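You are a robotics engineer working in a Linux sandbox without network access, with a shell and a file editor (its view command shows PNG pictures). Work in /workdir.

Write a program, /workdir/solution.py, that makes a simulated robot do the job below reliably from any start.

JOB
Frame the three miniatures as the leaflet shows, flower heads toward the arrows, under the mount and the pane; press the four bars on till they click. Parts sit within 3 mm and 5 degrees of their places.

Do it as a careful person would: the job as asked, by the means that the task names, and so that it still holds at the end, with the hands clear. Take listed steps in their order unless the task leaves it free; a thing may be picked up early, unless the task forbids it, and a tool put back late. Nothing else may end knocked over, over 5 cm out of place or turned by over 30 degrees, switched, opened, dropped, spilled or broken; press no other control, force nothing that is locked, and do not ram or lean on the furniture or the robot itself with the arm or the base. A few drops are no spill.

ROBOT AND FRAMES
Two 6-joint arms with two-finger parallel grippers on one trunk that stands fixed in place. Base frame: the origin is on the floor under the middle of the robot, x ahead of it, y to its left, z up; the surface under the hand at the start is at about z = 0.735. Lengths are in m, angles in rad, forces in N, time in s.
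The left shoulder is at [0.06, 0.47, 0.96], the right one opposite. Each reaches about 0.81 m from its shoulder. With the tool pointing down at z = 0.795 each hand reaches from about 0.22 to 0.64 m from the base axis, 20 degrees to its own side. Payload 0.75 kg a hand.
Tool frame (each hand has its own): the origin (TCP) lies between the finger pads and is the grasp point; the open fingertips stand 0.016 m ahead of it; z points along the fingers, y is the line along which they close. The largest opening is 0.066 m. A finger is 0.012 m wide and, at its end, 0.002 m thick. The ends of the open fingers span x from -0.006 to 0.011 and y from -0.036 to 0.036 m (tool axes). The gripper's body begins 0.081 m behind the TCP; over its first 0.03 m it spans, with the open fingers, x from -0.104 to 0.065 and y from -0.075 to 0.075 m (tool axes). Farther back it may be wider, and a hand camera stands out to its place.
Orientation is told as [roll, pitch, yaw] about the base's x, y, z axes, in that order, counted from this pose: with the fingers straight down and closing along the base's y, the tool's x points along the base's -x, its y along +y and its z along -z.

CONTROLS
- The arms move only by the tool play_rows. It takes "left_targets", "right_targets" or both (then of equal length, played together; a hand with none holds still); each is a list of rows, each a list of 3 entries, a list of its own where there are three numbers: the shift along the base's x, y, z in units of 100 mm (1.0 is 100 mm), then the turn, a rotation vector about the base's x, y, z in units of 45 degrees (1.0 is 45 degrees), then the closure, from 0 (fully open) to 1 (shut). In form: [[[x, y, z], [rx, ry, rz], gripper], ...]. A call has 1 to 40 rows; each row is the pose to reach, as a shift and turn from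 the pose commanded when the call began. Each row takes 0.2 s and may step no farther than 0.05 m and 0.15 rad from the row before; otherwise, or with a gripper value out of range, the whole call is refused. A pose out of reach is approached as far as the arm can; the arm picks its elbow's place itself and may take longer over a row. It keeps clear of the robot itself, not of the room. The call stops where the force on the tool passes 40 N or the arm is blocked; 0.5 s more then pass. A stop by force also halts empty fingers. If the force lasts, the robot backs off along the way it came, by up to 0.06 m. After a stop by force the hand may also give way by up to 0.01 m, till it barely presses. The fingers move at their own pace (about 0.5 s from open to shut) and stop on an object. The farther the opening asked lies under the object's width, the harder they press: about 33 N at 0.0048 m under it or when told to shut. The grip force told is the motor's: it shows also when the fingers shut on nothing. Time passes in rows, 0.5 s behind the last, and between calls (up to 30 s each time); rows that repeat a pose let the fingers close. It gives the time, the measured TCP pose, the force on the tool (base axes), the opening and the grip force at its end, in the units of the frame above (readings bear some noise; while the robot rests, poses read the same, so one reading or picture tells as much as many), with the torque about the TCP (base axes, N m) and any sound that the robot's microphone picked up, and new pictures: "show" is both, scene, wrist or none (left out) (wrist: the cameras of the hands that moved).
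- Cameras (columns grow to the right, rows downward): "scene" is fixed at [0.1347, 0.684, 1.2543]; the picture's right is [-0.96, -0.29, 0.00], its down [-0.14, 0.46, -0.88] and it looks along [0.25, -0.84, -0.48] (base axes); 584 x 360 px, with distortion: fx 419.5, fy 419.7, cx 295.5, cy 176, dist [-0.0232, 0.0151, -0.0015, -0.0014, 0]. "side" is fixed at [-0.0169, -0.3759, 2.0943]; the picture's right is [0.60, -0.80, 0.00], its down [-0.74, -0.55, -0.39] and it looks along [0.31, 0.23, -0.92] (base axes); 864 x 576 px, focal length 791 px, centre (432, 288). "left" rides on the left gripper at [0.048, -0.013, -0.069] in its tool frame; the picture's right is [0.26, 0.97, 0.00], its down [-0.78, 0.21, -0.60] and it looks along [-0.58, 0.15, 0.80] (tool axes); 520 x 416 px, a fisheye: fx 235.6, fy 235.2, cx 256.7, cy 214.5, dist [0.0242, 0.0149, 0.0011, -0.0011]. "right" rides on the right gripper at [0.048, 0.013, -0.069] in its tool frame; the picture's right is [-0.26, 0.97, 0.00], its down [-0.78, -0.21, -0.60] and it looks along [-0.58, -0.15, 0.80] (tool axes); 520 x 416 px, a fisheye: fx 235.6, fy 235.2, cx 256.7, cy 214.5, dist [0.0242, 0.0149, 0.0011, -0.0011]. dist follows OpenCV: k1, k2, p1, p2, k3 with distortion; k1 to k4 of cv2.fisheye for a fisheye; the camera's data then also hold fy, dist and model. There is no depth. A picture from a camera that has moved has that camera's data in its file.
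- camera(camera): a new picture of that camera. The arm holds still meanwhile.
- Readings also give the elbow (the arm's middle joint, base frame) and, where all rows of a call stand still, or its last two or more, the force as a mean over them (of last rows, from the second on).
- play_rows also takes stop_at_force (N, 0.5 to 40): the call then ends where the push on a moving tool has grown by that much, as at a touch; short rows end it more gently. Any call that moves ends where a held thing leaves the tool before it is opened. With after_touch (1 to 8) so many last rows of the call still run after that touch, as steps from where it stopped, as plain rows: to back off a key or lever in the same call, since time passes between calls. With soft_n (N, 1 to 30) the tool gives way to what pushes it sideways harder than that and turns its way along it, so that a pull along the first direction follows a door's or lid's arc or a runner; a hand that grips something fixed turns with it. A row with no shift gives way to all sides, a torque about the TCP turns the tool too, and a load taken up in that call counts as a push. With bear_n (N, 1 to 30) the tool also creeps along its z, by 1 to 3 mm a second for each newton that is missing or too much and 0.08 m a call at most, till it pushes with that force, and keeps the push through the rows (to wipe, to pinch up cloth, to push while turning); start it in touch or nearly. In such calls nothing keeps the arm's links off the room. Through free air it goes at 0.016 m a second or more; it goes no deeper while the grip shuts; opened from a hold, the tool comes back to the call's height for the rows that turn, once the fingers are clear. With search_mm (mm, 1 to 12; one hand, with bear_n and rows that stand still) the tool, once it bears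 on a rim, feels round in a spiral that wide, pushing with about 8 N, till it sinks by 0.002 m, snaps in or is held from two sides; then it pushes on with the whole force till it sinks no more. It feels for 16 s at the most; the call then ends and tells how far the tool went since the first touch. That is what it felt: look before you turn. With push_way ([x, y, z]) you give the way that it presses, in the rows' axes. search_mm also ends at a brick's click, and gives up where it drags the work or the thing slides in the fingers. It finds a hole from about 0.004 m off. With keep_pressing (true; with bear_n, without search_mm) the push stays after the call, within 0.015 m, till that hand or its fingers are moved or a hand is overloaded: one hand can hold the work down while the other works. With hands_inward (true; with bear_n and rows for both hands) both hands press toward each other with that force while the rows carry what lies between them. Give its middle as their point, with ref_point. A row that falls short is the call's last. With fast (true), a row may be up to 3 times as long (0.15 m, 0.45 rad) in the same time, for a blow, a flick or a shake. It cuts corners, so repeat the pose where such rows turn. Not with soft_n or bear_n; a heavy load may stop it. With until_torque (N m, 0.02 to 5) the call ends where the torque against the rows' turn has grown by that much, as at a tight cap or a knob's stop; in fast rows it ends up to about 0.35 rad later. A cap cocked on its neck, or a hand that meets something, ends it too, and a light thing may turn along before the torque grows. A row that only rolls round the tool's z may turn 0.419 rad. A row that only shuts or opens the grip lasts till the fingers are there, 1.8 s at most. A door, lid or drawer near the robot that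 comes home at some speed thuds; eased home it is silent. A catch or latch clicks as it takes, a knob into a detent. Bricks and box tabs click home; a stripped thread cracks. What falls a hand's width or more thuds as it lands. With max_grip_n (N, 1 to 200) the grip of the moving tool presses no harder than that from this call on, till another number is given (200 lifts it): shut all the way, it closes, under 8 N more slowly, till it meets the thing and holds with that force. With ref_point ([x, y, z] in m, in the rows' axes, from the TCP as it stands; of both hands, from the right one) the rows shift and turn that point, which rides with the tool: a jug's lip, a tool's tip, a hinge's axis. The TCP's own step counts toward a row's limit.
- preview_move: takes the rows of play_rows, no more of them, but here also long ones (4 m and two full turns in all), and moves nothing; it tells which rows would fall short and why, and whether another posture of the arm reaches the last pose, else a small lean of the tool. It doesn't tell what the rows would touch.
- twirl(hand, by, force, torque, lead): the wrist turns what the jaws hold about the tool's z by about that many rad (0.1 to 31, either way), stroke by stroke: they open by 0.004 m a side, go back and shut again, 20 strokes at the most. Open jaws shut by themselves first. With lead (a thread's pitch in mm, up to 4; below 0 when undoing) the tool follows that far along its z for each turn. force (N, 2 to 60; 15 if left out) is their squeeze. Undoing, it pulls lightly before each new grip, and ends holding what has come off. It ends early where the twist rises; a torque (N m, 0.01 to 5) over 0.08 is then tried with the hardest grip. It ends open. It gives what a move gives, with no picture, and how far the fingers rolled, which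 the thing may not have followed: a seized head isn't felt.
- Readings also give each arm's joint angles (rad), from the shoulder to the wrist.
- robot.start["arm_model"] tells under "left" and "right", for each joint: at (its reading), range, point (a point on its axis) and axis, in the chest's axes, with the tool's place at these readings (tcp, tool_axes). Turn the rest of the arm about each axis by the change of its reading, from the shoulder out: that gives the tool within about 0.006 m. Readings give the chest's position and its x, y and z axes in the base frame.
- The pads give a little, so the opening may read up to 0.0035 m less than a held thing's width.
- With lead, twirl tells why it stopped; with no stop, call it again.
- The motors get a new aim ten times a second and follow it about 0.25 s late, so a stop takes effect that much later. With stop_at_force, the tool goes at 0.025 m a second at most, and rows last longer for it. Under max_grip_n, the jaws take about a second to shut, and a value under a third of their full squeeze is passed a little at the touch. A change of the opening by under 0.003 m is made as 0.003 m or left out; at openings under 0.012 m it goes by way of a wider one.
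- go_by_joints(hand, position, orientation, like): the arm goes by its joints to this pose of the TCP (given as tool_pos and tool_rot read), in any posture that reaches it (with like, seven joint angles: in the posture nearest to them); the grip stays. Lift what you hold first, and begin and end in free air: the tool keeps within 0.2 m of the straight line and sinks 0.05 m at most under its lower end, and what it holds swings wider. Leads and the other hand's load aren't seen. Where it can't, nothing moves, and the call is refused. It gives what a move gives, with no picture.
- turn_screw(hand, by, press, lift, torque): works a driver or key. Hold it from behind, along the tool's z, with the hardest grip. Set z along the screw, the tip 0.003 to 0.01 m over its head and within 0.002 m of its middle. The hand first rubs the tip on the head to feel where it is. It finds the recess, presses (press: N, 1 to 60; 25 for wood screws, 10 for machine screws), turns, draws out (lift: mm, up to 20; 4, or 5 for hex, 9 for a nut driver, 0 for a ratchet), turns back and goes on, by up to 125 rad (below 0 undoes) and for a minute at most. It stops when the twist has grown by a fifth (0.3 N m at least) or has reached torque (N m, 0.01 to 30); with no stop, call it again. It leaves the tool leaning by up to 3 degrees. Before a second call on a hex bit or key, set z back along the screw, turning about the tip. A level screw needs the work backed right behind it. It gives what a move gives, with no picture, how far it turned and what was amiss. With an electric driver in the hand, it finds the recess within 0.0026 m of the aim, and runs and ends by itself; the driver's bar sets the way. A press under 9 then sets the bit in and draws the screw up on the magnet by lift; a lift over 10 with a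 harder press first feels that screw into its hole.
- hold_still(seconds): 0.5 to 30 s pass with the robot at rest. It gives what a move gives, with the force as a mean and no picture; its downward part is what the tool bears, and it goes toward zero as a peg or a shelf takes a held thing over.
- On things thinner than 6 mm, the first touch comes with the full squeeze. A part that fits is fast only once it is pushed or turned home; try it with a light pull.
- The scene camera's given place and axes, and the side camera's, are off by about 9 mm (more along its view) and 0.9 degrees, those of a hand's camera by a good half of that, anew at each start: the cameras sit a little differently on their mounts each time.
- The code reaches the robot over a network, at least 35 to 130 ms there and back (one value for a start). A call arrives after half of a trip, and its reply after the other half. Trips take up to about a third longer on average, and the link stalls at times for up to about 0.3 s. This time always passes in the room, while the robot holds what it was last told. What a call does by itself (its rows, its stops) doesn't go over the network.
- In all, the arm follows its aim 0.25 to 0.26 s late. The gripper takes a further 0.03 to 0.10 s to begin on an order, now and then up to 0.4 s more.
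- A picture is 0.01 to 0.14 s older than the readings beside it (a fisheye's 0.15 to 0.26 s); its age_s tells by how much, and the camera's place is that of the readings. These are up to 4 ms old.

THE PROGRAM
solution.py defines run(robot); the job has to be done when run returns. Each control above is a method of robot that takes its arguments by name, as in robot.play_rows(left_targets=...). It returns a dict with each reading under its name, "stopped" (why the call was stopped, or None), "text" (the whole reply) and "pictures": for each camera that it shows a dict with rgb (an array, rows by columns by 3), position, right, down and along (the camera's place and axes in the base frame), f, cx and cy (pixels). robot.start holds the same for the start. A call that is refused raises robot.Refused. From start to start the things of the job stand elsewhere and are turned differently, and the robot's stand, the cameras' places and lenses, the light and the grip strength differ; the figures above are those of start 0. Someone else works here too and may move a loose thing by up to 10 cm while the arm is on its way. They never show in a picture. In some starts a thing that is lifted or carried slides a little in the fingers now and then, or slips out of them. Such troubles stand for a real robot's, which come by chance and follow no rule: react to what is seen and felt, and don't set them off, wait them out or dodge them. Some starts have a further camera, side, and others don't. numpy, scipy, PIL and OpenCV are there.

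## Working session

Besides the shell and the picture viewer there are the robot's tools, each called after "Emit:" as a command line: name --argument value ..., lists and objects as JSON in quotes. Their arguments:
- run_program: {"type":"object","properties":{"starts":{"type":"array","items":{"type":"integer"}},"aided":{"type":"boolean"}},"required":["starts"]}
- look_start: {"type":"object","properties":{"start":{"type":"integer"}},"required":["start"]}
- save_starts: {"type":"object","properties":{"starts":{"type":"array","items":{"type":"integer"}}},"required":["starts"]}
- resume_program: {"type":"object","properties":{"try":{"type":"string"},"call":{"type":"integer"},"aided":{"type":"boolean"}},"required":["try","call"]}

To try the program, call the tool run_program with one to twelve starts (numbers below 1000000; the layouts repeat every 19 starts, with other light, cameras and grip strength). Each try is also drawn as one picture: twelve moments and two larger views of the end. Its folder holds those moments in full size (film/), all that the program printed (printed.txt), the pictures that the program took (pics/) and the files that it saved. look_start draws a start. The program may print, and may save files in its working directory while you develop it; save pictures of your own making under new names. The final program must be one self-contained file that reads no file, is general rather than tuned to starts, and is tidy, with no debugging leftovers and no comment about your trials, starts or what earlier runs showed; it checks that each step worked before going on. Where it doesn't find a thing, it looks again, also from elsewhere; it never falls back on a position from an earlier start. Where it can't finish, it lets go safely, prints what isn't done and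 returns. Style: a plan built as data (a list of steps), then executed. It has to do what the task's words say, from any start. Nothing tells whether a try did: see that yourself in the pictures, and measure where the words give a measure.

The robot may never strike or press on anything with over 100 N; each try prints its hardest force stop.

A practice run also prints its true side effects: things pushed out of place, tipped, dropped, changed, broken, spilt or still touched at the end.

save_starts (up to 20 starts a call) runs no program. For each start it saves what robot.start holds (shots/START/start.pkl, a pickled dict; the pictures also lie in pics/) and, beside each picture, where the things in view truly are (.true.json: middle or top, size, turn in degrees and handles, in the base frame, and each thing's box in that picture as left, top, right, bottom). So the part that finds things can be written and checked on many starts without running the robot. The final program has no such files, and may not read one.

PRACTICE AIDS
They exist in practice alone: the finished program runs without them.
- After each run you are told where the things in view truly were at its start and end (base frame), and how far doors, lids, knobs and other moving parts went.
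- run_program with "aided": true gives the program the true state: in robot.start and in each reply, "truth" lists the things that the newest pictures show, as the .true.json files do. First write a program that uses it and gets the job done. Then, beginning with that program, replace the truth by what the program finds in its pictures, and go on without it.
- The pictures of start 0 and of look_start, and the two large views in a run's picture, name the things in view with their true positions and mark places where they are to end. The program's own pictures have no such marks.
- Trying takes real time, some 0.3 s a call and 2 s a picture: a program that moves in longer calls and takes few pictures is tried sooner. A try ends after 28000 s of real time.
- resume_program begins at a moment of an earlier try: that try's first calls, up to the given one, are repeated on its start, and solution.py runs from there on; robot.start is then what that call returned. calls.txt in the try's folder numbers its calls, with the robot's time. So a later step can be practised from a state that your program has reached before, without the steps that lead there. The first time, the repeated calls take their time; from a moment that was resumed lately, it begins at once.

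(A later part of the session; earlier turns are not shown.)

```bash
cd /workdir; sed -n 1,560p solution.py
```

```text
"""Frames three miniatures as the leaflet shows, lays the mount and the pane on them and presses the four bars on.

The hands' cameras fit the edges of the things' shapes. A Kalman filter takes these fits in, and so learns both where
the things lie and how far the arms' readings are off. The plan at the end of the file is a list of steps, each with
its own check; the first step that is not done is the one to be tried next.
"""
import copy
import itertools
from contextlib import suppress
from dataclasses import dataclass, replace
from functools import partial
from typing import Callable

import cv2
import numpy as np
from scipy.linalg import block_diag
from scipy.ndimage import gaussian_filter1d
from scipy.spatial import ConvexHull
from scipy.spatial.transform import Rotation

MM = 1e-3
DEG = np.pi / 180
X_AXIS, Y_AXIS, Z_AXIS = np.eye(3)
inv = np.linalg.inv
norm = np.linalg.norm


# ---------------------------------------------------------------- rigid motions

def turn(vector):
    return cv2.Rodrigues(np.asarray(vector, float))[0]


def turn_of(matrix):
    return Rotation.from_matrix(matrix[:3, :3]).as_rotvec()


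def pose(place=(0, 0, 0), axes=None):
    matrix = np.eye(4)
    matrix[:3, 3] = place
    if axes is not None:
        matrix[:3, :3] = axes
    return matrix


def flat(x, y, z, yaw=0.0):
    return pose((x, y, z), turn(Z_AXIS * yaw))


def yaw_of(matrix):
    return np.arctan2(matrix[1, 0], matrix[0, 0])


def wrapped(angle):
    return (angle + np.pi) % (2 * np.pi) - np.pi


def motion(six):
    """The pose made of a shift and a rotation vector."""
    return pose(six[:3], turn(six[3:]))


def six_of(matrix):
    return np.r_[matrix[:3, 3], turn_of(matrix)]


def carry(matrix, points):
    return np.asarray(points) @ matrix[:3, :3].T + matrix[:3, 3]


def carry_all(matrices, points):
    """The points as they lie at each of some poses."""
    return points @ matrices[..., :3, :3].swapaxes(-1, -2) + matrices[..., None, :3, 3]


def lattice(*ranges):
    return np.stack(np.meshgrid(*ranges, indexing="ij"), -1)


def unit(vectors):
    vectors = np.asarray(vectors, float)
    return vectors / np.maximum(norm(vectors, axis=-1, keepdims=True), 1e-12)


def squared_up(axes):
    left, _, right = np.linalg.svd(axes)
    return left @ right


def adjoint(matrix):
    axes = matrix[:3, :3]
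    return np.block([[axes, np.cross(matrix[:3, 3], axes.T).T], [np.zeros((3, 3)), axes]])


def spread(shift_mm, turn_deg, about=None):
    """Covariance of a small motion, given along the axes of the pose `about`."""
    sigma = np.r_[np.ones(3) * shift_mm * MM, np.ones(3) * turn_deg * DEG]
    change = np.eye(6) if about is None else adjoint(about)
    return change @ np.diag(sigma ** 2) @ change.T


def fade(doubt, slot, kept, fresh):
    """Lets the covariance of some of a Kalman filter's values fade toward a fresh one."""
    doubt[slot] *= kept
    doubt[:, slot] *= kept
    doubt[slot, slot] += (1 - kept ** 2) * fresh


def raised(matrix, height):
    return pose(Z_AXIS * height) @ matrix


def gap(start, end):
    """The shift and the rotation vector, both in base axes, from one pose to another."""
    return np.r_[end[:3, 3] - start[:3, 3], turn_of(end[:3, :3] @ start[:3, :3].T)]


def moved(start, step):
    return pose(start[:3, 3] + step[:3], turn(step[3:]) @ start[:3, :3])


# ---------------------------------------------------------------- shapes of the things

BRIGHT = unit([1, 1, 1])
DARK = -BRIGHT
WOODEN = unit([1, 0.2, -1])
BROWN = unit([-0.1, -1, -1])
GREENER = unit([-1, 0.95, 0])
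TINTED = unit([-1, 0.7, 0.3])
GOLDEN = unit([1, 0.8, -0.6])
GILT_END = unit([0.25, 0.5, -1])
UNSEEN = np.zeros(3)
PANE_TINT = np.array([-0.18, -0.1, -0.08], np.float32)
FLOWER_HUES = {"pink": unit([0.4, -0.45, 0.05]), "purple": unit([-0.1, -0.2, 0.3]), "yellow": unit([0.6, 0.3, -0.9])}
FLOWER_RADII = {"pink": 7 * MM, "purple": 9.6 * MM, "yellow": 7 * MM}
FLOWER_HEAD = 4.7 * MM * Y_AXIS


class Shape:
    """Edge samples and solid boxes of a rigid thing. Built in mm, kept in m.

    Each sample lies on the rim of a face. It has the colour step onto that face for the case that
    the rim is an outline, and for the case that the wall below the rim is in sight. `firm` is the
    size of a clear step, in the logarithm of the colours, and the steps are kept divided by it.
    """

    def __init__(self, firm=0.3, glassy=False, plain=False):
        self.samples, self.boxes = [], []
        self.firm, self.glassy, self.plain = firm, glassy, plain

    def edge(self, start, end, outward, outline, crease=None, drop=0.0, step=3.0, face=Z_AXIS):
        start, end = np.array(start, float), np.array(end, float)
        length = norm(end - start)
        trim = min(1.5, length / 4)
        count = max(1, round((length - 2 * trim) / step))
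        crease = outline if crease is None else crease
        along = (end - start) / length
        for at in trim + (np.arange(count) + 0.5) * (length - 2 * trim) / count:
            self.samples.append(np.r_[(start + at * along) * MM, along, outward, face, outline / self.firm,
                                      crease / self.firm, drop * MM, length / count * MM])

    def rim(self, u0, u1, v0, v1, z, outline, crease=None, drop=0.0, step=3.0, hole=False, sides="uUvV"):
        """The chosen sides of a level rectangle, or of a rectangular hole."""
        lines = {"u": ((u0, v0), (u0, v1), -X_AXIS), "U": ((u1, v0), (u1, v1), X_AXIS),
                 "v": ((u0, v0), (u1, v0), -Y_AXIS), "V": ((u0, v1), (u1, v1), Y_AXIS)}
        for side in sides:
            start, end, outward = lines[side]
            self.edge((*start, z), (*end, z), -outward if hole else outward, outline, crease, drop, step)

    def box(self, u0, u1, v0, v1, z0, z1):
        self.boxes.append(np.array([[u0, v0, z0], [u1, v1, z1]]) * MM)

    def done(self):
        self.samples = np.array(self.samples).reshape(-1, 20)
        self.points, self.along, self.outward, self.face, self.outline, self.crease = (
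            self.samples[:, k:k + 3] for k in range(0, 18, 3))
        self.drop, self.spacing = self.samples[:, 18], self.samples[:, 19]
        self.boxes = np.array(self.boxes).reshape(-1, 2, 3)
        self.size = np.abs(self.points).max(0, initial=0)
        self.corners = self.size * np.array(list(itertools.product((-1, 1), (-1, 1), (0,))))
        extents = np.vstack([self.points, *self.boxes])
        self.hull = np.array(list(itertools.product(*zip(extents.min(0), extents.max(0)))))
        return self

    def topped(self, other, at):
        """This shape with another one lying squarely on it: less the edges that are then covered."""
        upper = other.samples.copy()
        upper[:, :12] = (upper[:, :12].reshape(-1, 3) @ at[:3, :3].T).reshape(-1, 12)
        upper[:, :3] += at[:3, 3]
        boxes = np.sort(carry(at, other.boxes), 1)
        beyond = np.maximum(boxes[:, 0] - self.points[:, None], self.points[:, None] - boxes[:, 1])[..., :2]
        covered = (beyond < MM).all(2).any(1) & (self.points[:, 2] < boxes[:, 1, 2].max())
        shape = Shape()
        shape.samples, shape.boxes = np.vstack([self.samples[~covered], upper]), np.vstack([self.boxes, boxes])
        return shape.done()

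    def likeness(self, rise, contrast):
        """How well colour steps agree with those of edges: about 1 where they do."""
        if self.glassy:
            off = rise - PANE_TINT
            return 1.4 * np.exp(-(off * off) @ np.full(3, 1 / 0.13 ** 2, np.float32)) * contrast.any(-1)
        contrast = contrast.astype(np.float32)
        return np.tanh(rise @ contrast if contrast.ndim == 1 else (rise * contrast).sum(1))

    def distance(self, points):
        """How far each point lies outside the boxes."""
        beyond = np.maximum(self.boxes[:, 0] - points[:, None], points[:, None] - self.boxes[:, 1])
        return (norm(np.maximum(beyond, 0), axis=2) + np.minimum(beyond.max(2), 0)).min(1, initial=1.0)

    def hides(self, eye, points, grow):
        """Which points lie behind the boxes (grown by a margin), seen from the eye."""
        way = points - eye
        way = np.where(np.abs(way) < 1e-9, 1e-9, way)[:, None]
        low, high = (self.boxes[:, 0] - grow - eye) / way, (self.boxes[:, 1] + grow - eye) / way
        enter, leave = np.minimum(low, high).max(2), np.maximum(low, high).min(2)
        return ((enter < leave) & (enter < 1) & (leave > 0)).any(1)


def frame_shape(length=112.35, width=47.15, wall=25.0, floor=13.8, spacer=19.4, rebate_u=96.0, rebate_v=31.0,
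                pitch=60.0, notch=13.2, pocket=21.9, label=19.9, label_z=14.0, arrow=12.35, base=1.7, tip=16.05):
    """The frame: u runs to the right, v toward the arrows' tips, z up from the table."""
    shape = Shape(firm=0.8)
    shape.box(-length, length, -width, width, 0, floor)
    middles = (-pitch, 0, pitch)
    cuts = [-length] + [middle + side * notch for middle in middles for side in (-1, 1)] + [length]
    for side, outer, inner in ((-1, "v", "V"), (1, "V", "v")):
        v0, v1 = sorted((side * rebate_v, side * width))
        for u0, u1 in zip(cuts[::2], cuts[1::2]):
            shape.box(u0, u1, v0, v1, floor, wall)
            shape.rim(u0, u1, v0, v1, wall, DARK, BRIGHT, wall, sides=outer)
            shape.rim(max(u0, -rebate_u), min(u1, rebate_u), v0, v1, wall, DARK, BRIGHT, wall - spacer, sides=inner)
            shape.rim(u0, u1, v0, v1, wall, UNSEEN, BRIGHT, wall - floor,
                      sides="u" * (u0 > -length) + "U" * (u1 < length))
        v0, v1 = sorted((side * pocket, side * rebate_v))
        for middle in middles:
            shape.rim(middle - notch, middle + notch, -width, width, floor, DARK, BRIGHT, floor, sides=outer)
            for way, free in ((-1, "U"), (1, "u")):
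                u0, u1 = sorted((middle + way * notch, middle + way * pocket))
                shape.box(u0, u1, v0, v1, floor, spacer)
                shape.rim(u0, u1, v0, v1, spacer, BRIGHT, BRIGHT, spacer - floor, sides=free)
                shape.rim(u0, u1, v0, v1, spacer, UNSEEN, BRIGHT, spacer - floor, sides=inner)
    for side, outer, inner in ((-1, "u", "U"), (1, "U", "u")):
        u0, u1 = sorted((side * rebate_u, side * length))
        shape.box(u0, u1, -rebate_v, rebate_v, floor, wall)
        shape.rim(u0, u1, -width, width, wall, DARK, BRIGHT, wall, sides=outer)
        shape.rim(u0, u1, -rebate_v, rebate_v, wall, DARK, BRIGHT, wall - spacer, sides=inner)
    cuts = [-rebate_u] + [middle + side * pocket for middle in middles for side in (-1, 1)] + [rebate_u]
    for u0, u1 in zip(cuts[::2], cuts[1::2]):
        shape.box(u0, u1, -rebate_v, rebate_v, floor, spacer)
        shape.rim(u0, u1, -pocket, pocket, spacer, UNSEEN, BRIGHT, spacer - floor,
                  sides="u" * (u0 > -rebate_u) + "U" * (u1 < rebate_u))
    for middle in middles:
        shape.rim(middle - label, middle + label, -label, label, label_z, BRIGHT)
        corners = np.array([(middle - arrow, base, label_z), (middle + arrow, base, label_z), (middle, tip, label_z)])
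        for start, end in zip(corners, np.roll(corners, -1, 0)):
            shape.edge(start, end, unit(np.cross(end - start, Z_AXIS)), DARK, step=2)
    for u, v in itertools.product((-1, 1), repeat=2):
        for pin_u, pin_v in ((85 * u, 37 * v), (102 * u, 15 * v)):
            shape.box(pin_u - 3, pin_u + 3, pin_v - 3, pin_v + 3, wall, wall + 6)
    return shape.done()


def table_shape():
    shape = Shape(plain=True)
    shape.box(0, 1000, -1000, 1000, -20, 0)
    return shape.done()


def room_wall_shape():
    shape = Shape(plain=True)
    shape.box(-2000, 2000, 0, 500, -2000, 2000)
    return shape.done()


def trunk_shape():
    """The robot's own platform and the columns of its arms, in the base frame."""
    shape = Shape(plain=True)
    shape.box(0, 176, -800, 800, 0, 817)
    for side in (-470, 470):
        shape.box(0, 167, side - 112, side + 112, 0, 1100)
    return shape.done()


def board_shape(u=140.0, v=125.0, top=6.0, stands=False):
    """A board, bare or with the stands for the miniatures (toward -v) and the rails for the sheets."""
    shape = Shape(firm=0.25, plain=True)
    shape.box(-u, u, -v, v, 0, top)
    shape.rim(-u, u, -v, v, top, WOODEN, WOODEN, top, step=6)
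    if stands:
        for middle in (-80, 0, 80):
            shape.box(middle - 12, middle + 12, -98, -72, top, 11)
        for rail_u, rail_v in itertools.product((-60, 60), (0, 90)):
            shape.box(rail_u - 3, rail_u + 3, rail_v - 25, rail_v + 25, top, 14)
    return shape.done()


MINIATURE_STANDS = [flat(u * MM, -85 * MM, 11 * MM, yaw) for u in (-80, 0, 80) for yaw in np.arange(8) * 45 * DEG]
SHEET_STANDS = [flat(u * MM, v * MM, z * MM, yaw) for v, z, shift in ((-85, 11, 40), (0, 14, 25), (90, 14, 25))
                for u in (-shift, 0, shift) for yaw in (0, np.pi)]
DRAWN_WINDOWS = np.array([(u, 66.5, 0) for u in (125.5, 151.5, 177.5)]) * MM


def leaflet_shape(u=210.0, v=305.0):
    """The leaflet's sheet with its drawing from above: u runs to the right and v up from the middle of its foot."""
    shape = Shape()
    shape.box(-u, u, 0, v, -60, 0)
    shape.rim(-u, u, 2, v / 2, 0, BRIGHT, step=6, sides="uUv")
    shape.rim(105.6, 197, 46.8, 86.2, 0, DARK)
    return shape.done()


def miniature_shape(inlaid=False, half=21.0, top=6.0):
    """A miniature on its own, or in its pocket, where it is too loose to tell the frame's place."""
    shape = Shape()
    shape.box(-half, half, -half, half, 0, top)
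    if not inlaid:
        shape.rim(-half, half, -half, half, top, BRIGHT, BRIGHT, step=1.5)
    return shape.done()


def mount_shape(inlaid=False, u=95.0, v=30.0, top=2.0, window=19.0, pitch=60.0):
    """The mount before any ground, or inlaid, when its windows show the white miniatures."""
    shape = Shape(firm=0.4 if inlaid else 0.2)
    if not inlaid:
        shape.rim(-u, u, -v, v, top, GREENER, BRIGHT, top)
    for middle in (-pitch, 0, pitch):
        for rim in ((top, DARK, UNSEEN), (0, UNSEEN, DARK)) if inlaid else ((top, GREENER, BRIGHT, top),):
            shape.rim(middle - window, middle + window, -window, window, *rim, hole=True, step=2)
    cuts = [-u] + [middle + side * window for middle in (-pitch, 0, pitch) for side in (-1, 1)]
    for u0, u1 in zip(cuts[::2], cuts[1::2] + [u]):
        shape.box(u0, u1, -window, window, 0, top)
    shape.box(-u, u, -v, -window, 0, top)
    shape.box(-u, u, window, v, 0, top)
    return shape.done()


def pane_shape(u=95.0, v=30.0, top=2.0):
    shape = Shape(glassy=True)
    shape.box(-u, u, -v, v, 0, top)
    shape.rim(-u, u, -v, v, top, TINTED, UNSEEN, step=2)
    shape.rim(-u, u, -v, v, 0, UNSEEN, TINTED, step=2)
    return shape.done()


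def bar_shape(u, inlaid=False, v=10.2, body=12.6, top=13.2, gold=6.4):
    """A bar before a light ground, or before the frame, where only its gilt strip stands out."""
    shape, step = Shape(firm=0.55), 3 if u > 50 else 2
    shape.box(-u, u, -v, v, 0, body)
    shape.rim(-u, u, -gold, gold, top, GOLDEN, sides="vV", step=step)
    shape.rim(-u, u, -gold, gold, top, GILT_END, sides="uU", step=1.5)
    if not inlaid:
        shape.rim(-u, u, -v, v, 0, UNSEEN, DARK, sides="vV", step=step)
        shape.rim(-u, u, -v, v, 0, UNSEEN, DARK, sides="uU", step=1.5)
        shape.rim(-u, u, -v, v, body, DARK, BRIGHT, body, sides="vV", step=step)
    return shape.done()


def fallen_bar_shape(u, v, top):
    shape, step = Shape(firm=0.55), 3 if u > 50 else 2
    shape.box(-u, u, -v, v, 0, top)
    for sides, spacing in (("vV", step), ("uU", 1.5)):
        shape.rim(-u, u, -v, v, 0, UNSEEN, BROWN, sides=sides, step=spacing)
        shape.rim(-u, u, -v, v, top, BROWN, UNSEEN, sides=sides, step=spacing)
    return shape.done()


def fallen_bar_sketch(u, v=11.0, middle=8.0):
    """About the outline of a fallen bar from any side."""
    shape = Shape()
    shape.rim(-u, u, -v, v, middle, BROWN, sides="vV")
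    shape.rim(-u, u, -v, v, middle, BROWN, sides="uU", step=1.2)
    return shape.done()


FINGERTIPS = np.array([3.8, 0.0, 16.0]) * MM
FINGER_SOLIDS = [np.array(corners) * MM for corners in (
    [(8.9, 0.2, 16), (-1.3, 0, 16), (18.4, 25.7, -36), (18.4, 5.2, -36), (-37.6, 10, -84), (-37.6, 28, -84)],
    [(x, y, z) for x, z in ((26.7, -45.2), (21.3, -39.9), (14, -39.9), (26.7, -52.7), (-37.6, -84)) for y in (8.2, 28)],
    [(x, y, z) for x, z in ((18, -49), (26, -81), (-37, -81)) for y in (12, 28)])]
PALM_SOLID = np.array(list(itertools.product((-60, 40), (-75, 75), (-78.3, -120)))) * MM


def fingers_shape(opening):
    """The outlines of both fingers as the hand's camera sees them, in the tool's frame."""
    shape = Shape()
    facing = unit([0.5, 0, -0.8])
    for side in (-1, 1):
        near, far, back, belly = (np.array([x, side * (opening / MM / 2 + y), z]) for x, y, z in (
            (8.9, 0.2, 16), (-1.3, 0, 16), (14.9, 16.3, -16.8), (-19.8, 5.1, -35)))
        shape.edge(near, back, unit([0.3, side, 0.4]), DARK, step=1.7, face=facing)
        shape.edge(far, belly, unit([-0.3, -side, 0]), DARK, step=1.7, face=facing)
        shape.edge(near, far, -side * Y_AXIS, DARK, step=1.5, face=facing)
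    return shape.done()


def gripper_points(opening):
    """Points on the fingers, then points on the camera, the gripper's body and the wrist (tool's frame)."""
    fingers = [(x, side * (opening / MM / 2 + y), 16 - up)
               for up in (0, 3, 6, 9, 12, 16, 22, 30, 40, 52) for side in (-1, 1)
               for x in np.linspace(-1.3 - 0.36 * up, 8.9 + 0.18 * up, 3) for y in (0.1 * up, 2 + 0.46 * up)]
    body = [*itertools.product((30, 68), (-33, 0, 33), (-55, -81)),
            *itertools.product((-104, -50, 0, 65), (-75, -25, 25, 75), (-81,)),
            *itertools.product((-104, 65), (-75, 75), (-130,)), *itertools.product((-50, 50), (-50, 50), (-230,))]
    return np.array(fingers) * MM, np.array(body) * MM


# ---------------------------------------------------------------- fitting shapes to a hand camera's picture

@dataclass
class Fit:
    """A shape's pose in the camera, what the picture tells about it, and how much of it was found.

    `share` is the part of the edges in sight that was found, `crosswise` that of those across its length.
    """
    pose: np.ndarray
    information: np.ndarray
    found: int
    share: float
    crosswise: float
    error: float

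    @property
    def merit(self):
        return self.found * self.share * (1.5 - self.error)

    def offset(self, other):
        """About how many pixels the edges of the shape at another pose lie from the fitted ones."""
        step = six_of(inv(other) @ self.pose)
        return np.sqrt(step @ self.information @ step / max(self.found, 1))


def camera_pose(picture):
    return pose(picture["position"], squared_up(np.array([picture["right"], picture["down"], picture["along"]]).T))


class Lens:
    """A hand's fisheye camera: its projection and its place in the tool's frame."""

    def __init__(self, picture, tool):
        self.focal = np.array([picture["f"], picture.get("fy", picture["f"])])
        self.centre = np.array([picture["cx"], picture["cy"]])
        self.bend = np.r_[np.asarray(picture["dist"])[3::-1], 1.0]
        self.nominal = self.mount = inv(tool) @ camera_pose(picture)
        height, width = picture["rgb"].shape[:2]
        grid = np.stack(np.meshgrid(np.arange(width), np.arange(height)), -1)
        radius = norm(grid - self.centre, axis=2)
        lit = cv2.blur(picture["rgb"].max(2), (5, 5)) > 20
        self.circle = radius < np.percentile(radius[lit], 99.9) - 5
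        self.circle[:2] = self.circle[-2:] = self.circle[:, :2] = self.circle[:, -2:] = False
        self.all_rays = self.rays(grid).astype(np.float32)
        self.masks = {}

    def project(self, points):
        off_axis = np.hypot(points[..., 0], points[..., 1])
        angle = np.arctan2(off_axis, points[..., 2])
        scale = angle * np.polyval(self.bend, angle ** 2) / np.maximum(off_axis, 1e-12)
        return points[..., :2] * scale[..., None] * self.focal + self.centre

    def rays(self, pixels):
        bent = (np.asarray(pixels, float) - self.centre) / self.focal
        angle = length = norm(bent, axis=-1, keepdims=True)
        for _ in range(6):
            angle = length / np.polyval(self.bend, angle ** 2)
        return np.concatenate([unit(bent) * np.sin(angle), np.cos(angle)], -1)

    def calibrate(self, rgb, opening):
        """Finds where the camera truly sits from the fingers' outlines. Tells whether they were found."""
        tool = inv(self.nominal)
        fit = View(self, rgb).fit(fingers_shape(opening), tool, spread([4, 4, 9], 0.4, self.nominal), least=6)
        if fit.share > 0.7:
            self.mount, self.masks = inv(fit.pose), {}
        return fit.share > 0.7

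    def covered(self, corners, margin):
        """The pixels behind the convex hull of some points, given in the camera's frame."""
        planes = ConvexHull(np.vstack([np.zeros(3), unit(corners)])).equations
        planes = planes[np.abs(planes[:, 3]) < 1e-9, :3].astype(np.float32)
        inside = np.full(self.circle.shape, len(planes) > 0)
        for plane in planes:
            inside &= self.all_rays @ plane < margin / self.focal[0]
        return inside

    def beside_fingers(self, opening):
        key = round(opening / (0.4 * MM))
        if key not in self.masks:
            solids = [(solid + Y_AXIS * key * 0.2 * MM) * [1, side, 1] for solid in FINGER_SOLIDS for side in (-1, 1)]
            hidden = [self.covered(carry(inv(self.mount), solid), 3) for solid in solids + [PALM_SOLID]]
            self.masks[key] = self.circle & ~np.any(hidden, 0)
        return self.masks[key]


class View:
    """One picture of a hand camera. With an opening given, the fingers are masked."""

    def __init__(self, lens, rgb, opening=None):
        self.lens, self.project = lens, lens.project
        self.rgb = rgb.astype(np.float32)
        self.clear = lens.circle if opening is None else lens.beside_fingers(opening)
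        self.logs = np.log(cv2.GaussianBlur(self.rgb, (0, 0), 0.8) + 10)
        self.slopes = None

    def shows(self, pixels):
        height, width = self.clear.shape
        at = np.rint(pixels).astype(int)
        return self.clear[at[..., 1].clip(0, height - 1), at[..., 0].clip(0, width - 1)]

    def colours(self, pixels):
        pixels = pixels.astype(np.float32)
        return cv2.remap(self.rgb, pixels, None, cv2.INTER_CUBIC, borderMode=cv2.BORDER_REPLICATE)

    def logs_at(self, pixels):
        return cv2.remap(self.logs, pixels.astype(np.float32), None, cv2.INTER_LINEAR, borderMode=cv2.BORDER_REPLICATE)

    def rates(self, at, points):
        """Pixels of the points of a thing at the pose `at`, and their rates with its small motions."""
        seen = carry(at, points)
        pixels = self.project(seen)
        by_shift = np.stack([self.project(seen + 1e-5 * axis) - pixels for axis in at[:3, :3].T], -1) / 1e-5
        return pixels, np.concatenate([by_shift, np.cross(points[:, None], by_shift)], -1)

    def edges(self, shape, at, hiders):
        """The samples in sight: indices, pixels, normals onto their faces, colour steps and weights.

        The faint edges of glass count only where the ground behind them is plain.
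        """
        eye = inv(at)[:3, 3]
        to_eye = eye - shape.points
        walled = (to_eye * shape.outward).sum(1) > 0
        contrast = np.where(walled[:, None], shape.crease, shape.outline)
        pixels, rates = self.rates(at, shape.points)
        tangent, outward, down = ((rates[..., :3] @ way[..., None])[..., 0]
                                  for way in (shape.along, shape.outward, -shape.face))
        normal = unit(tangent[:, ::-1] * [1, -1])
        normal *= -np.sign((normal * outward).sum(1, keepdims=True))
        wall = np.abs((down * normal).sum(1)) * shape.drop
        keep = contrast.any(1) & self.shows(pixels) & ((unit(to_eye) * shape.face).sum(1) > 0.1)
        keep &= ~(walled & (wall > 0.4) & (wall < 2.0))
        index = np.flatnonzero(keep)
        index = index[~shape.hides(eye, shape.points[index] + 0.1 * MM * unit(to_eye[index]), -0.02 * MM)]
        for other, other_at in hiders:
            into = inv(other_at) @ at
            spots, margin = shape.points[index], 0.8 * MM
            if shape.glassy:
                spots, margin = spots + 5 * (spots - eye), 3 * MM
            hidden = partial(other.hides, carry(into, eye), carry(into, spots))
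            index = index[~hidden(margin) | (other.plain and hidden(-2.5 * MM))]
        weight = np.minimum(1, norm(tangent[index], axis=1) * shape.spacing[index] / 4)
        return index, pixels[index], normal[index], contrast[index], weight

    def steps(self, pixels, normal, contrast, reach, least):
        """Offsets and strengths of the three best colour steps across each sample."""
        across = np.arange(-reach - 2, reach + 2.01, 0.5)
        line = pixels[:, None] + normal[:, None] * across[:, None]
        beside = 1.2 * (normal[:, ::-1] * [1, -1])[:, None]
        colour = sum(self.colours(line + side * beside) for side in (-1, 0, 1)) / 3
        colour = colour ** 2 / (2 * colour.mean(1, keepdims=True) + 10)
        rise = 2 * gaussian_filter1d((colour * unit(contrast)[:, None]).sum(2), 1.2, axis=1, order=1, mode="nearest")
        before, here, after = rise[:, 3:-5], rise[:, 4:-4], rise[:, 5:-3]
        peak = (here > before) & (here >= after) & (here > least) & self.shows(line[:, 4:-4])
        offset = across[4:-4] + 0.25 * (before - after) / np.minimum(before - 2 * here + after, -1e-6)
```

```bash
cd /workdir; grep -n -i -E "debug|dbg|truth|open\(|pickle|imwrite|start [0-9]|trial|earlier run|TODO" solution.py; python3 -m pyflakes solution.py 2>&1 | head; python3 -c "import solution"
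```

```text
605:        trials = int(np.clip(3 * np.prod(np.maximum(1, 1.5 * sizes)), 200, 12000))
606:        draws = 1.25 * np.random.default_rng(0).standard_normal((trials, 6)) * (sizes > 1.2)
python3.13: No module named pyflakes
```

Emit:
run_program --starts '[254,255,256,257,258,259,260,261,262,263,264,265]'

```text
start 254: the program ran to its end; ended at 820 s after 700 calls; force stops 0; side effects: none; picture: runs/039_start254/film.png
truly, at the start (base frame, m): triple picture frame middle [0.473, 0.077, 0.751], turned -95.0 degrees; pink cosmos miniature middle [0.38, 0.283, 0.749], turned -85.0 degrees; purple agapanthus miniature middle [0.366, 0.442, 0.749], turned -85.0 degrees; yellow daisy miniature middle [0.373, 0.363, 0.749], turned -85.0 degrees; green window mount middle [0.458, 0.37, 0.75], turned -85.0 degrees; clear pane middle [0.547, 0.377, 0.75], turned -85.0 degrees; long frame bar middle [0.617, -0.18, 0.746], turned -179.0 degrees; long frame bar middle [0.475, -0.22, 0.747], turned -90.0 degrees; short frame bar middle [0.307, -0.222, 0.745], turned 113.0 degrees; short frame bar middle [0.324, 0.022, 0.741], turned 156.0 degrees; board for pictures middle [0.458, 0.37, 0.742], turned -85.0 degrees; leaflet middle [0.672, 0.065, 0.882], turned -90.0 degrees; board for frame bars middle [0.45, -0.22, 0.738], turned -90.0 degrees
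truly, at the end (base frame, m): triple picture frame middle [0.476, 0.076, 0.751], turned -96.0 degrees; pink cosmos miniature middle [0.482, 0.136, 0.752], turned -96.0 degrees; purple agapanthus miniature middle [0.477, 0.076, 0.752], turned -96.0 degrees; yellow daisy miniature middle [0.47, 0.017, 0.752], turned -95.0 degrees; green window mount middle [0.477, 0.077, 0.756], turned 84.0 degrees; clear pane middle [0.476, 0.077, 0.758], turned -96.0 degrees; long frame bar middle [0.513, 0.072, 0.767], turned -96.0 degrees; long frame bar middle [0.44, 0.08, 0.767], turned -96.0 degrees; short frame bar middle [0.466, -0.025, 0.767], turned -96.0 degrees; short frame bar middle [0.487, 0.178, 0.767], turned -95.0 degrees; board for pictures middle [0.458, 0.37, 0.742], turned -85.0 degrees; board for frame bars middle [0.45, -0.22, 0.738], turned -90.0 degrees
lay the purple miniature in: the purple miniature is not where it was
Done.

start 255: the program ran to its end; ended at 728 s after 640 calls; force stops 0; side effects: none; picture: runs/039_start255/film.png
truly, at the start (base frame, m): triple picture frame middle [0.395, 0.066, 0.751], turned -88.0 degrees; pink cosmos miniature middle [0.308, 0.275, 0.749], turned -85.0 degrees; purple agapanthus miniature middle [0.293, 0.435, 0.749], turned -85.0 degrees; yellow daisy miniature middle [0.3, 0.355, 0.749], turned -85.0 degrees; green window mount middle [0.385, 0.363, 0.75], turned -85.0 degrees; clear pane middle [0.475, 0.372, 0.75], turned -85.0 degrees; long frame bar middle [0.248, -0.218, 0.741], turned 92.0 degrees; long frame bar middle [0.425, -0.22, 0.747], turned -90.0 degrees; short frame bar middle [0.48, -0.104, 0.747], turned -122.0 degrees; short frame bar middle [0.498,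 -0.198, 0.747], turned 100.0 degrees; board for pictures middle [0.385, 0.363, 0.742], turned -85.0 degrees; board for frame bars middle [0.4, -0.22, 0.738], turned -90.0 degrees; leaflet middle [0.622, 0.065, 0.882], turned -90.0 degrees
truly, at the end (base frame, m): triple picture frame middle [0.397, 0.065, 0.751], turned -88.0 degrees; pink cosmos miniature middle [0.395, 0.126, 0.752], turned -88.0 degrees; purple agapanthus miniature middle [0.396, 0.066, 0.752], turned -88.0 degrees; yellow daisy miniature middle [0.399, 0.006, 0.752], turned -88.0 degrees; green window mount middle [0.398, 0.066, 0.756], turned 92.0 degrees; clear pane middle [0.396, 0.066, 0.758], turned -88.0 degrees; long frame bar middle [0.36, 0.064, 0.767], turned 92.0 degrees; long frame bar middle [0.434, 0.067, 0.767], turned -88.0 degrees; short frame bar middle [0.401, -0.037, 0.767], turned -88.0 degrees; short frame bar middle [0.393, 0.167, 0.767], turned -87.0 degrees; board for pictures middle [0.385, 0.363, 0.742], turned -85.0 degrees; board for frame bars middle [0.4, -0.22, 0.738], turned -90.0 degrees
lay the first long bar in: the right hand stopped: it could not reach its goal
lay the first long bar in: the right hand stopped: it could not reach its goal
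Done.

start 256: the program ran to its end; ended at 1359 s after 755 calls; force stops 0; side effects: none; picture: runs/039_start256/film.png
truly, at the start (base frame, m): triple picture frame middle [0.344, 0.055, 0.751], turned -98.0 degrees; pink cosmos miniature middle [0.253, 0.272, 0.749], turned -90.0 degrees; purple agapanthus miniature middle [0.253, 0.432, 0.749], turned -90.0 degrees; yellow daisy miniature middle [0.253, 0.352, 0.749], turned -90.0 degrees; green window mount middle [0.338, 0.352, 0.75], turned -90.0 degrees; clear pane middle [0.428, 0.352, 0.75], turned -90.0 degrees; long frame bar middle [0.422, -0.224, 0.747], turned -86.0 degrees; long frame bar middle [0.362, -0.228, 0.747], turned -86.0 degrees; short frame bar middle [0.461, 0.045, 0.741], turned 67.0 degrees; short frame bar middle [0.225, -0.227, 0.747], turned 125.0 degrees; board for pictures middle [0.338, 0.352, 0.742], turned -90.0 degrees; leaflet middle [0.57, 0.058, 0.882], turned -90.0 degrees; board for frame bars middle [0.337, -0.23, 0.738], turned -86.0 degrees
truly, at the end (base frame, m): triple picture frame middle [0.344, 0.055, 0.751], turned -98.0 degrees; pink cosmos miniature middle [0.351, 0.116, 0.752], turned -98.0 degrees; purple agapanthus miniature middle [0.343, 0.055, 0.752], turned -97.0 degrees; yellow daisy miniature middle [0.336, -0.004, 0.752], turned -97.0 degrees; green window mount middle [0.344, 0.055, 0.756], turned -98.0 degrees; clear pane middle [0.365, 0.09, 0.764], turned -100.0 degrees; long frame bar middle [0.422, -0.224, 0.747], turned -86.0 degrees; long frame bar middle [0.362, -0.228, 0.747], turned -86.0 degrees; short frame bar middle [0.461, 0.045, 0.741], turned 67.0 degrees; short frame bar middle [0.225,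 -0.227, 0.747], turned 125.0 degrees; board for pictures middle [0.338, 0.352, 0.742], turned -90.0 degrees; board for frame bars middle [0.337, -0.23, 0.738], turned -86.0 degrees
lay the yellow miniature in: the yellow miniature slid in the jaws
lay the yellow miniature in: the yellow miniature slipped out of the left hand
feel that the pane lies flat: the pane lies on the rim
lay the pane in: the pane moved as the fingers came down
find the parts: not found: pane
find the parts: not found: pane
find the parts: not found: pane
Not done: find the parts; lay the pane in; feel that the pane lies flat; lay the first long bar in; press the first long bar on; lay the second long bar in; press the second long bar on; lay the first short bar in; press the first short bar on; lay the second short bar in; press the second short bar on

start 257: the program ran to its end; ended at 1210 s after 699 calls; force stops 1, the hardest at 40 N; side effects: none; picture: runs/039_start257/film.png
truly, at the start (base frame, m): triple picture frame middle [0.361, 0.064, 0.751], turned -94.0 degrees; pink cosmos miniature middle [0.23, 0.281, 0.749], turned -96.0 degrees; purple agapanthus miniature middle [0.247, 0.44, 0.749], turned -96.0 degrees; yellow daisy miniature middle [0.239, 0.36, 0.749], turned -96.0 degrees; green window mount middle [0.323, 0.352, 0.75], turned -96.0 degrees; clear pane middle [0.413, 0.342, 0.75], turned -96.0 degrees; long frame bar middle [0.519, -0.287, 0.745], turned -63.0 degrees; long frame bar middle [0.373, -0.238, 0.747], turned -88.0 degrees; short frame bar middle [0.459, 0.014, 0.741], turned -16.0 degrees; short frame bar middle [0.322, -0.175, 0.747], turned -33.0 degrees; leaflet middle [0.559, 0.083, 0.882], turned -90.0 degrees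; board for pictures middle [0.323, 0.352, 0.742], turned -96.0 degrees; board for frame bars middle [0.349, -0.239, 0.738], turned -88.0 degrees; leaflet middle [0.574, -0.165, 1.417], turned -90.0 degrees
truly, at the end (base frame, m): triple picture frame middle [0.311, -0.096, 0.751], turned -108.0 degrees; pink cosmos miniature middle [0.329, -0.038, 0.752], turned -108.0 degrees; purple agapanthus miniature middle [0.311, -0.095, 0.752], turned -108.0 degrees; yellow daisy miniature middle [0.293, -0.152, 0.752], turned -108.0 degrees; green window mount middle [0.311, -0.096, 0.756], turned -108.0 degrees; clear pane middle [0.354, 0.336, 0.747], turned 150.0 degrees; long frame bar middle [0.497, -0.337, 0.745], turned -38.0 degrees; long frame bar middle [0.347, -0.355, 0.747], turned -77.0 degrees; short frame bar middle [0.459, 0.014, 0.741], turned -16.0 degrees; short frame bar middle [0.284, -0.303, 0.747], turned -22.0 degrees; board for pictures middle [0.324, 0.352, 0.742], turned -96.0 degrees; board for frame bars middle [0.322, -0.361, 0.738], turned -77.0 degrees
lay the pink miniature in: the left hand stopped: it could not reach its goal
lay the purple miniature in: the purple miniature slipped out of the left hand
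turn over what has fallen: the fallen purple miniature lies otherwise than it seemed from afar
turn over what has fallen: no hand gets there
turn over what has fallen: no hand gets there
free what cannot be taken up: the fallen purple miniature was drawn aside
lay the pane in: the pane is not where it was
lay the pane in: the pane lies otherwise than it seemed from afar
lay the pane in: the pane slipped out of the left hand
lay the pane in: the frame is not where it was
find the frame: not found: frame
find the frame: not found: frame
find the frame: not found: frame
Not done: find the frame; lay the pane in; feel that the pane lies flat; lay the first long bar in; press the first long bar on; lay the second long bar in; press the second long bar on; lay the first short bar in; press the first short bar on; lay the second short bar in; press the second short bar on

start 258: the program ran to its end; ended at 981 s after 878 calls; force stops 0; side effects: none; picture: runs/039_start258/film.png
truly, at the start (base frame, m): triple picture frame middle [0.491, -0.13, 0.751], turned -107.0 degrees; pink cosmos miniature middle [0.425, 0.075, 0.749], turned -89.0 degrees; purple agapanthus miniature middle [0.422, 0.235, 0.749], turned -89.0 degrees; yellow daisy miniature middle [0.424, 0.155, 0.749], turned -89.0 degrees; green window mount middle [0.509, 0.156, 0.75], turned -89.0 degrees; clear pane middle [0.599, 0.158, 0.75], turned -89.0 degrees; long frame bar middle [0.54, -0.487, 0.747], turned 90.0 degrees; long frame bar middle [0.503, -0.422, 0.747], turned -93.0 degrees; short frame bar middle [0.442, -0.491, 0.747], turned -137.0 degrees; short frame bar middle [0.36, -0.315, 0.747], turned -126.0 degrees; board for frame bars middle [0.478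, -0.421, 0.738], turned -93.0 degrees; board for pictures middle [0.509, 0.156, 0.742], turned -89.0 degrees
truly, at the end (base frame, m): triple picture frame middle [0.491, -0.129, 0.751], turned -106.0 degrees; pink cosmos miniature middle [0.508, -0.071, 0.752], turned -106.0 degrees; purple agapanthus miniature middle [0.492, -0.128, 0.752], turned -106.0 degrees; yellow daisy miniature middle [0.474, -0.187, 0.752], turned -106.0 degrees; green window mount middle [0.491, -0.129, 0.756], turned -107.0 degrees; clear pane middle [0.491, -0.129, 0.758], turned -107.0 degrees; long frame bar middle [0.527, -0.139, 0.767], turned -106.0 degrees; long frame bar middle [0.456, -0.118, 0.767], turned -106.0 degrees; short frame bar middle [0.52, -0.031, 0.767], turned 73.0 degrees; short frame bar middle [0.462, -0.227, 0.767], turned -106.0 degrees; board for frame bars middle [0.478, -0.421, 0.738], turned -93.0 degrees
press the second short bar on: the frame is not where it was
Done.

start 259: the program ran to its end; ended at 711 s after 648 calls; force stops 0; side effects: none; picture: runs/039_start259/film.png
truly, at the start (base frame, m): triple picture frame middle [0.445, -0.088, 0.751], turned -82.0 degrees; pink cosmos miniature middle [0.331, 0.122, 0.749], turned -87.0 degrees; purple agapanthus miniature middle [0.323, 0.281, 0.749], turned -87.0 degrees; yellow daisy miniature middle [0.327, 0.201, 0.749], turned -87.0 degrees; green window mount middle [0.412, 0.206, 0.75], turned -87.0 degrees; clear pane middle [0.501, 0.21, 0.75], turned -87.0 degrees; long frame bar middle [0.535, -0.439, 0.746], turned -172.0 degrees; long frame bar middle [0.395, -0.396, 0.747], turned -92.0 degrees; short frame bar middle [0.292, -0.054, 0.741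], turned -27.0 degrees; short frame bar middle [0.321, -0.448, 0.747], turned -47.0 degrees; board for pictures middle [0.412, 0.206, 0.742], turned -87.0 degrees; leaflet middle [0.622, -0.085, 0.882], turned -90.0 degrees; board for frame bars middle [0.37, -0.395, 0.738], turned -92.0 degrees
truly, at the end (base frame, m): triple picture frame middle [0.448, -0.085, 0.751], turned -81.0 degrees; pink cosmos miniature middle [0.439, -0.025, 0.752], turned -81.0 degrees; purple agapanthus miniature middle [0.448, -0.085, 0.752], turned -81.0 degrees; yellow daisy miniature middle [0.457, -0.144, 0.752], turned -81.0 degrees; green window mount middle [0.448, -0.084, 0.756], turned -82.0 degrees; clear pane middle [0.449, -0.084, 0.758], turned -81.0 degrees; long frame bar middle [0.485, -0.079, 0.767], turned -81.0 degrees; long frame bar middle [0.411, -0.09, 0.767], turned -81.0 degrees; short frame bar middle [0.463, -0.185, 0.767], turned 99.0 degrees; short frame bar middle [0.433, 0.016, 0.767], turned 99.0 degrees; board for frame bars middle [0.37, -0.395, 0.738], turned -92.0 degrees; board for pictures middle [0.412, 0.206, 0.742], turned -87.0 degrees
Done.

start 260: the program ran to its end; ended at 790 s after 679 calls; force stops 0; side effects: none; picture: runs/039_start260/film.png
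truly, at the start (base frame, m): triple picture frame middle [0.464, -0.032, 0.751], turned -88.0 degrees; pink cosmos miniature middle [0.378, 0.164, 0.749], turned -81.0 degrees; purple agapanthus miniature middle [0.353, 0.322, 0.749], turned -81.0 degrees; yellow daisy miniature middle [0.365, 0.243, 0.749], turned -81.0 degrees; green window mount middle [0.449, 0.256, 0.75], turned -81.0 degrees; clear pane middle [0.538, 0.27, 0.75], turned -81.0 degrees; long frame bar middle [0.558, -0.257, 0.747], turned -87.0 degrees; long frame bar middle [0.471, -0.307, 0.747], turned -89.0 degrees; short frame bar middle [0.305, -0.121, 0.741], turned -96.0 degrees; short frame bar middle [0.28, -0.268, 0.741], turned 21.0 degrees; board for pictures middle [0.449, 0.256, 0.742], turned -81.0 degrees; board for frame bars middle [0.446, -0.307, 0.738], turned -89.0 degrees; leaflet middle [0.672, -0.035, 0.882], turned -90.0 degrees
truly, at the end (base frame, m): triple picture frame middle [0.465, -0.03, 0.751], turned -88.0 degrees; pink cosmos miniature middle [0.463, 0.03, 0.752], turned -88.0 degrees; purple agapanthus miniature middle [0.466, -0.03, 0.752], turned -88.0 degrees; yellow daisy miniature middle [0.467, -0.09, 0.752], turned -88.0 degrees; green window mount middle [0.464, -0.03, 0.756], turned -88.0 degrees; clear pane middle [0.464, -0.029, 0.758], turned -88.0 degrees; long frame bar middle [0.428, -0.031, 0.767], turned -88.0 degrees; long frame bar middle [0.502, -0.029, 0.767], turned 92.0 degrees; short frame bar middle [0.469, -0.132, 0.767], turned -88.0 degrees; short frame bar middle [0.461, 0.072, 0.767], turned -88.0 degrees; board for frame bars middle [0.446, -0.307, 0.738], turned -89.0 degrees; board for pictures middle [0.449, 0.256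, 0.742], turned -81.0 degrees
lay the purple miniature in: the purple miniature is not where it was
Done.

start 261: the program ran to its end; ended at 714 s after 625 calls; force stops 0; side effects: none; picture: runs/039_start261/film.png
truly, at the start (base frame, m): triple picture frame middle [0.47, 0.065, 0.751], turned -90.0 degrees; pink cosmos miniature middle [0.366, 0.282, 0.749], turned -93.0 degrees; purple agapanthus miniature middle [0.374, 0.442, 0.749], turned -93.0 degrees; yellow daisy miniature middle [0.37, 0.362, 0.749], turned -93.0 degrees; green window mount middle [0.455, 0.358, 0.75], turned -93.0 degrees; clear pane middle [0.545, 0.353, 0.75], turned -93.0 degrees; long frame bar middle [0.303, -0.261, 0.745], turned -78.0 degrees; long frame bar middle [0.475, -0.22, 0.747], turned -90.0 degrees; short frame bar middle [0.356, 0.108, 0.741], turned 73.0 degrees; short frame bar middle [0.338, 0.017, 0.741], turned -135.0 degrees; board for pictures middle [0.455, 0.358, 0.742], turned -93.0 degrees; leaflet middle [0.672, 0.065, 0.882], turned -90.0 degrees; board for frame bars middle [0.45, -0.22, 0.738], turned -90.0 degrees
truly, at the end (base frame, m): triple picture frame middle [0.471, 0.064, 0.751], turned -90.0 degrees; pink cosmos miniature middle [0.472, 0.123, 0.752], turned -90.0 degrees; purple agapanthus miniature middle [0.472, 0.063, 0.752], turned -90.0 degrees; yellow daisy miniature middle [0.471, 0.004, 0.752], turned -90.0 degrees; green window mount middle [0.472, 0.064, 0.756], turned 90.0 degrees; clear pane middle [0.471, 0.064, 0.758], turned -90.0 degrees; long frame bar middle [0.434, 0.064, 0.767], turned -90.0 degrees; long frame bar middle [0.508, 0.063, 0.767], turned -90.0 degrees; short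 frame bar middle [0.471, -0.038, 0.767], turned 90.0 degrees; short frame bar middle [0.472, 0.166, 0.767], turned -90.0 degrees; board for pictures middle [0.455, 0.358, 0.742], turned -93.0 degrees; board for frame bars middle [0.45, -0.22, 0.738], turned -90.0 degrees
Done.

start 262: the program ran to its end; ended at 809 s after 743 calls; force stops 0; side effects: none; picture: runs/039_start262/film.png
truly, at the start (base frame, m): triple picture frame middle [0.405, 0.017, 0.751], turned -76.0 degrees; pink cosmos miniature middle [0.282, 0.234, 0.749], turned -93.0 degrees; purple agapanthus miniature middle [0.291, 0.394, 0.749], turned -93.0 degrees; yellow daisy miniature middle [0.287, 0.314, 0.749], turned -93.0 degrees; green window mount middle [0.372, 0.31, 0.75], turned -93.0 degrees; clear pane middle [0.462, 0.305, 0.75], turned -93.0 degrees; long frame bar middle [0.253, -0.257, 0.745], turned -74.0 degrees; long frame bar middle [0.425, -0.264, 0.747], turned -90.0 degrees; short frame bar middle [0.235, 0.038, 0.741], turned -165.0 degrees; short frame bar middle [0.502, -0.358, 0.747], turned -95.0 degrees; board for pictures middle [0.372, 0.31, 0.742], turned -93.0 degrees; leaflet middle [0.609, -0.007, 0.882], turned -90.0 degrees; board for frame bars middle [0.4, -0.264, 0.738], turned -90.0 degrees
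truly, at the end (base frame, m): triple picture frame middle [0.404, 0.017, 0.751], turned -76.0 degrees; pink cosmos miniature middle [0.389, 0.075, 0.752], turned -76.0 degrees; purple agapanthus miniature middle [0.405, 0.017, 0.752], turned -76.0 degrees; yellow daisy miniature middle [0.418, -0.041, 0.752], turned -76.0 degrees; green window mount middle [0.404, 0.016, 0.756], turned 104.0 degrees; clear pane middle [0.404, 0.017, 0.758], turned 104.0 degrees; long frame bar middle [0.368, 0.008, 0.767], turned -76.0 degrees; long frame bar middle [0.44, 0.026, 0.767], turned 104.0 degrees; short frame bar middle [0.379, 0.116, 0.767], turned -76.0 degrees; short frame bar middle [0.429, -0.082, 0.767], turned -77.0 degrees; board for pictures middle [0.372, 0.31, 0.742], turned -93.0 degrees; board for frame bars middle [0.4, -0.264, 0.738], turned -90.0 degrees
lay the first long bar in: the right hand stopped: it could not reach its goal
lay the first long bar in: the right hand stopped: it could not reach its goal
lay the first short bar in: the left hand stopped: it could not reach its goal
lay the first short bar in: the right hand stopped: it could not reach its goal
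lay the first short bar in: the first short bar slid in the jaws
lay the second short bar in: the second short bar slid in the jaws
lay the second short bar in: the second short bar slid in the jaws
lay the second short bar in: the second short bar slid in the jaws
Done.

start 263: the program ran to its end; ended at 943 s after 869 calls; force stops 0; side effects: none; picture: runs/039_start263/film.png
truly, at the start (base frame, m): triple picture frame middle [0.588, -0.03, 0.751], turned -89.0 degrees; pink cosmos miniature middle [0.457, 0.164, 0.749], turned -88.0 degrees; purple agapanthus miniature middle [0.453, 0.324, 0.749], turned -88.0 degrees; yellow daisy miniature middle [0.455, 0.244, 0.749], turned -88.0 degrees; green window mount middle [0.54, 0.246, 0.75], turned -88.0 degrees; clear pane middle [0.63, 0.249, 0.75], turned -88.0 degrees; long frame bar middle [0.421, -0.139, 0.744], turned 79.0 degrees; long frame bar middle [0.575, -0.32, 0.747], turned -90.0 degrees; short frame bar middle [0.389, -0.287, 0.741], turned 78.0 degrees; short frame bar middle [0.39, -0.375, 0.741], turned -118.0 degrees; board for pictures middle [0.54, 0.246, 0.742], turned -88.0 degrees; board for frame bars middle [0.55, -0.32, 0.738], turned -90.0 degrees
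truly, at the end (base frame, m): triple picture frame middle [0.51, -0.032, 0.751], turned -91.0 degrees; pink cosmos miniature middle [0.511, 0.028, 0.752], turned -91.0 degrees; purple agapanthus miniature middle [0.51, -0.031, 0.752], turned -91.0 degrees; yellow daisy miniature middle [0.509, -0.092, 0.752], turned -91.0 degrees; green window mount middle [0.509, -0.031, 0.756], turned -91.0 degrees; clear pane middle [0.509, -0.031, 0.758], turned -91.0 degrees; long frame bar middle [0.473, -0.031, 0.767], turned 89.0 degrees; long frame bar middle [0.547, -0.032, 0.767], turned -91.0 degrees; short frame bar middle [0.509, -0.133, 0.767], turned 89.0 degrees; short frame bar middle [0.511, 0.07, 0.767], turned 89.0 degrees; board for frame bars middle [0.55, -0.32, 0.738], turned -90.0 degrees; board for pictures middle [0.54, 0.246, 0.742], turned -88.0 degrees
bring the frame within reach: the frame is not where it was
lay the second short bar in: the second short bar slid in the jaws
lay the second short bar in: the second short bar slid in the jaws
lay the second short bar in: the second short bar slid in the jaws
Done.

start 264: the program ran to its end; ended at 693 s after 612 calls; force stops 0; side effects: none; picture: runs/039_start264/film.png
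truly, at the start (base frame, m): triple picture frame middle [0.434, -0.127, 0.751], turned -98.0 degrees; pink cosmos miniature middle [0.317, 0.076, 0.749], turned -86.0 degrees; purple agapanthus miniature middle [0.306, 0.236, 0.749], turned -86.0 degrees; yellow daisy miniature middle [0.312, 0.156, 0.749], turned -86.0 degrees; green window mount middle [0.396, 0.161, 0.75], turned -86.0 degrees; clear pane middle [0.486, 0.167, 0.75], turned -86.0 degrees; long frame bar middle [0.484, -0.416, 0.747], turned -93.0 degrees; long frame bar middle [0.424, -0.412, 0.747], turned -93.0 degrees; short frame bar middle [0.594, -0.455, 0.741], turned -163.0 degrees; short frame bar middle [0.289, -0.09, 0.741], turned 135.0 degrees; board for pictures middle [0.396, 0.161, 0.742], turned -86.0 degrees; board for frame bars middle [0.4, -0.411, 0.738], turned -93.0 degrees; leaflet middle [0.614, -0.131, 0.882], turned -89.0 degrees
truly, at the end (base frame, m): triple picture frame middle [0.439, -0.125, 0.751], turned -98.0 degrees; pink cosmos miniature middle [0.447, -0.066, 0.752], turned -98.0 degrees; purple agapanthus miniature middle [0.438, -0.126, 0.752], turned -98.0 degrees; yellow daisy miniature middle [0.43, -0.185, 0.752], turned -98.0 degrees; green window mount middle [0.438, -0.125, 0.756], turned -98.0 degrees; clear pane middle [0.438, -0.126, 0.758], turned -98.0 degrees; long frame bar middle [0.475, -0.13, 0.767], turned -98.0 degrees; long frame bar middle [0.402, -0.12, 0.767], turned -98.0 degrees; short frame bar middle [0.453, -0.024, 0.767], turned -98.0 degrees; short frame bar middle [0.424, -0.226, 0.767], turned -98.0 degrees; board for frame bars middle [0.4, -0.411, 0.738], turned -93.0 degrees; board for pictures middle [0.396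, 0.161, 0.742], turned -86.0 degrees
lay the first long bar in: the first long bar is not where it was
Done.

start 265: the program ran to its end; ended at 700 s after 589 calls; force stops 0; side effects: none; picture: runs/039_start265/film.png
truly, at the start (base frame, m): triple picture frame middle [0.484, 0.026, 0.751], turned -88.0 degrees; pink cosmos miniature middle [0.334, 0.225, 0.749], turned -91.0 degrees; purple agapanthus miniature middle [0.337, 0.385, 0.749], turned -91.0 degrees; yellow daisy miniature middle [0.336, 0.305, 0.749], turned -91.0 degrees; green window mount middle [0.421, 0.303, 0.75], turned -91.0 degrees; clear pane middle [0.511, 0.301, 0.75], turned -91.0 degrees; long frame bar middle [0.578, -0.309, 0.747], turned -53.0 degrees; long frame bar middle [0.462, -0.248, 0.747], turned -89.0 degrees; short frame bar middle [0.341, 0.051, 0.741], turned 168.0 degrees; short frame bar middle [0.397, -0.348, 0.747], turned 85.0 degrees; board for pictures middle [0.421, 0.303, 0.742], turned -91.0 degrees; board for frame bars middle [0.437, -0.248, 0.738], turned -89.0 degrees; leaflet middle [0.662, 0.019, 0.882], turned -91.0 degrees
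truly, at the end (base frame, m): triple picture frame middle [0.483, 0.026, 0.751], turned -89.0 degrees; pink cosmos miniature middle [0.482, 0.086, 0.752], turned -89.0 degrees; purple agapanthus miniature middle [0.482, 0.026, 0.752], turned -89.0 degrees; yellow daisy miniature middle [0.484, -0.033, 0.752], turned -89.0 degrees; green window mount middle [0.483, 0.026, 0.756], turned -89.0 degrees; clear pane middle [0.482, 0.027, 0.758], turned 91.0 degrees; long frame bar middle [0.52, 0.027, 0.767], turned 91.0 degrees; long frame bar middle [0.446, 0.025, 0.767], turned -89.0 degrees; short frame bar middle [0.481, 0.128, 0.767], turned 91.0 degrees; short frame bar middle [0.485, -0.076, 0.767], turned 91.0 degrees; board for pictures middle [0.421, 0.303, 0.742], turned -91.0 degrees; board for frame bars middle [0.437, -0.248, 0.738], turned -89.0 degrees
lay the purple miniature in: the purple miniature slid in the jaws
lay the second long bar in: the second long bar slipped out of the right hand
Done.
```

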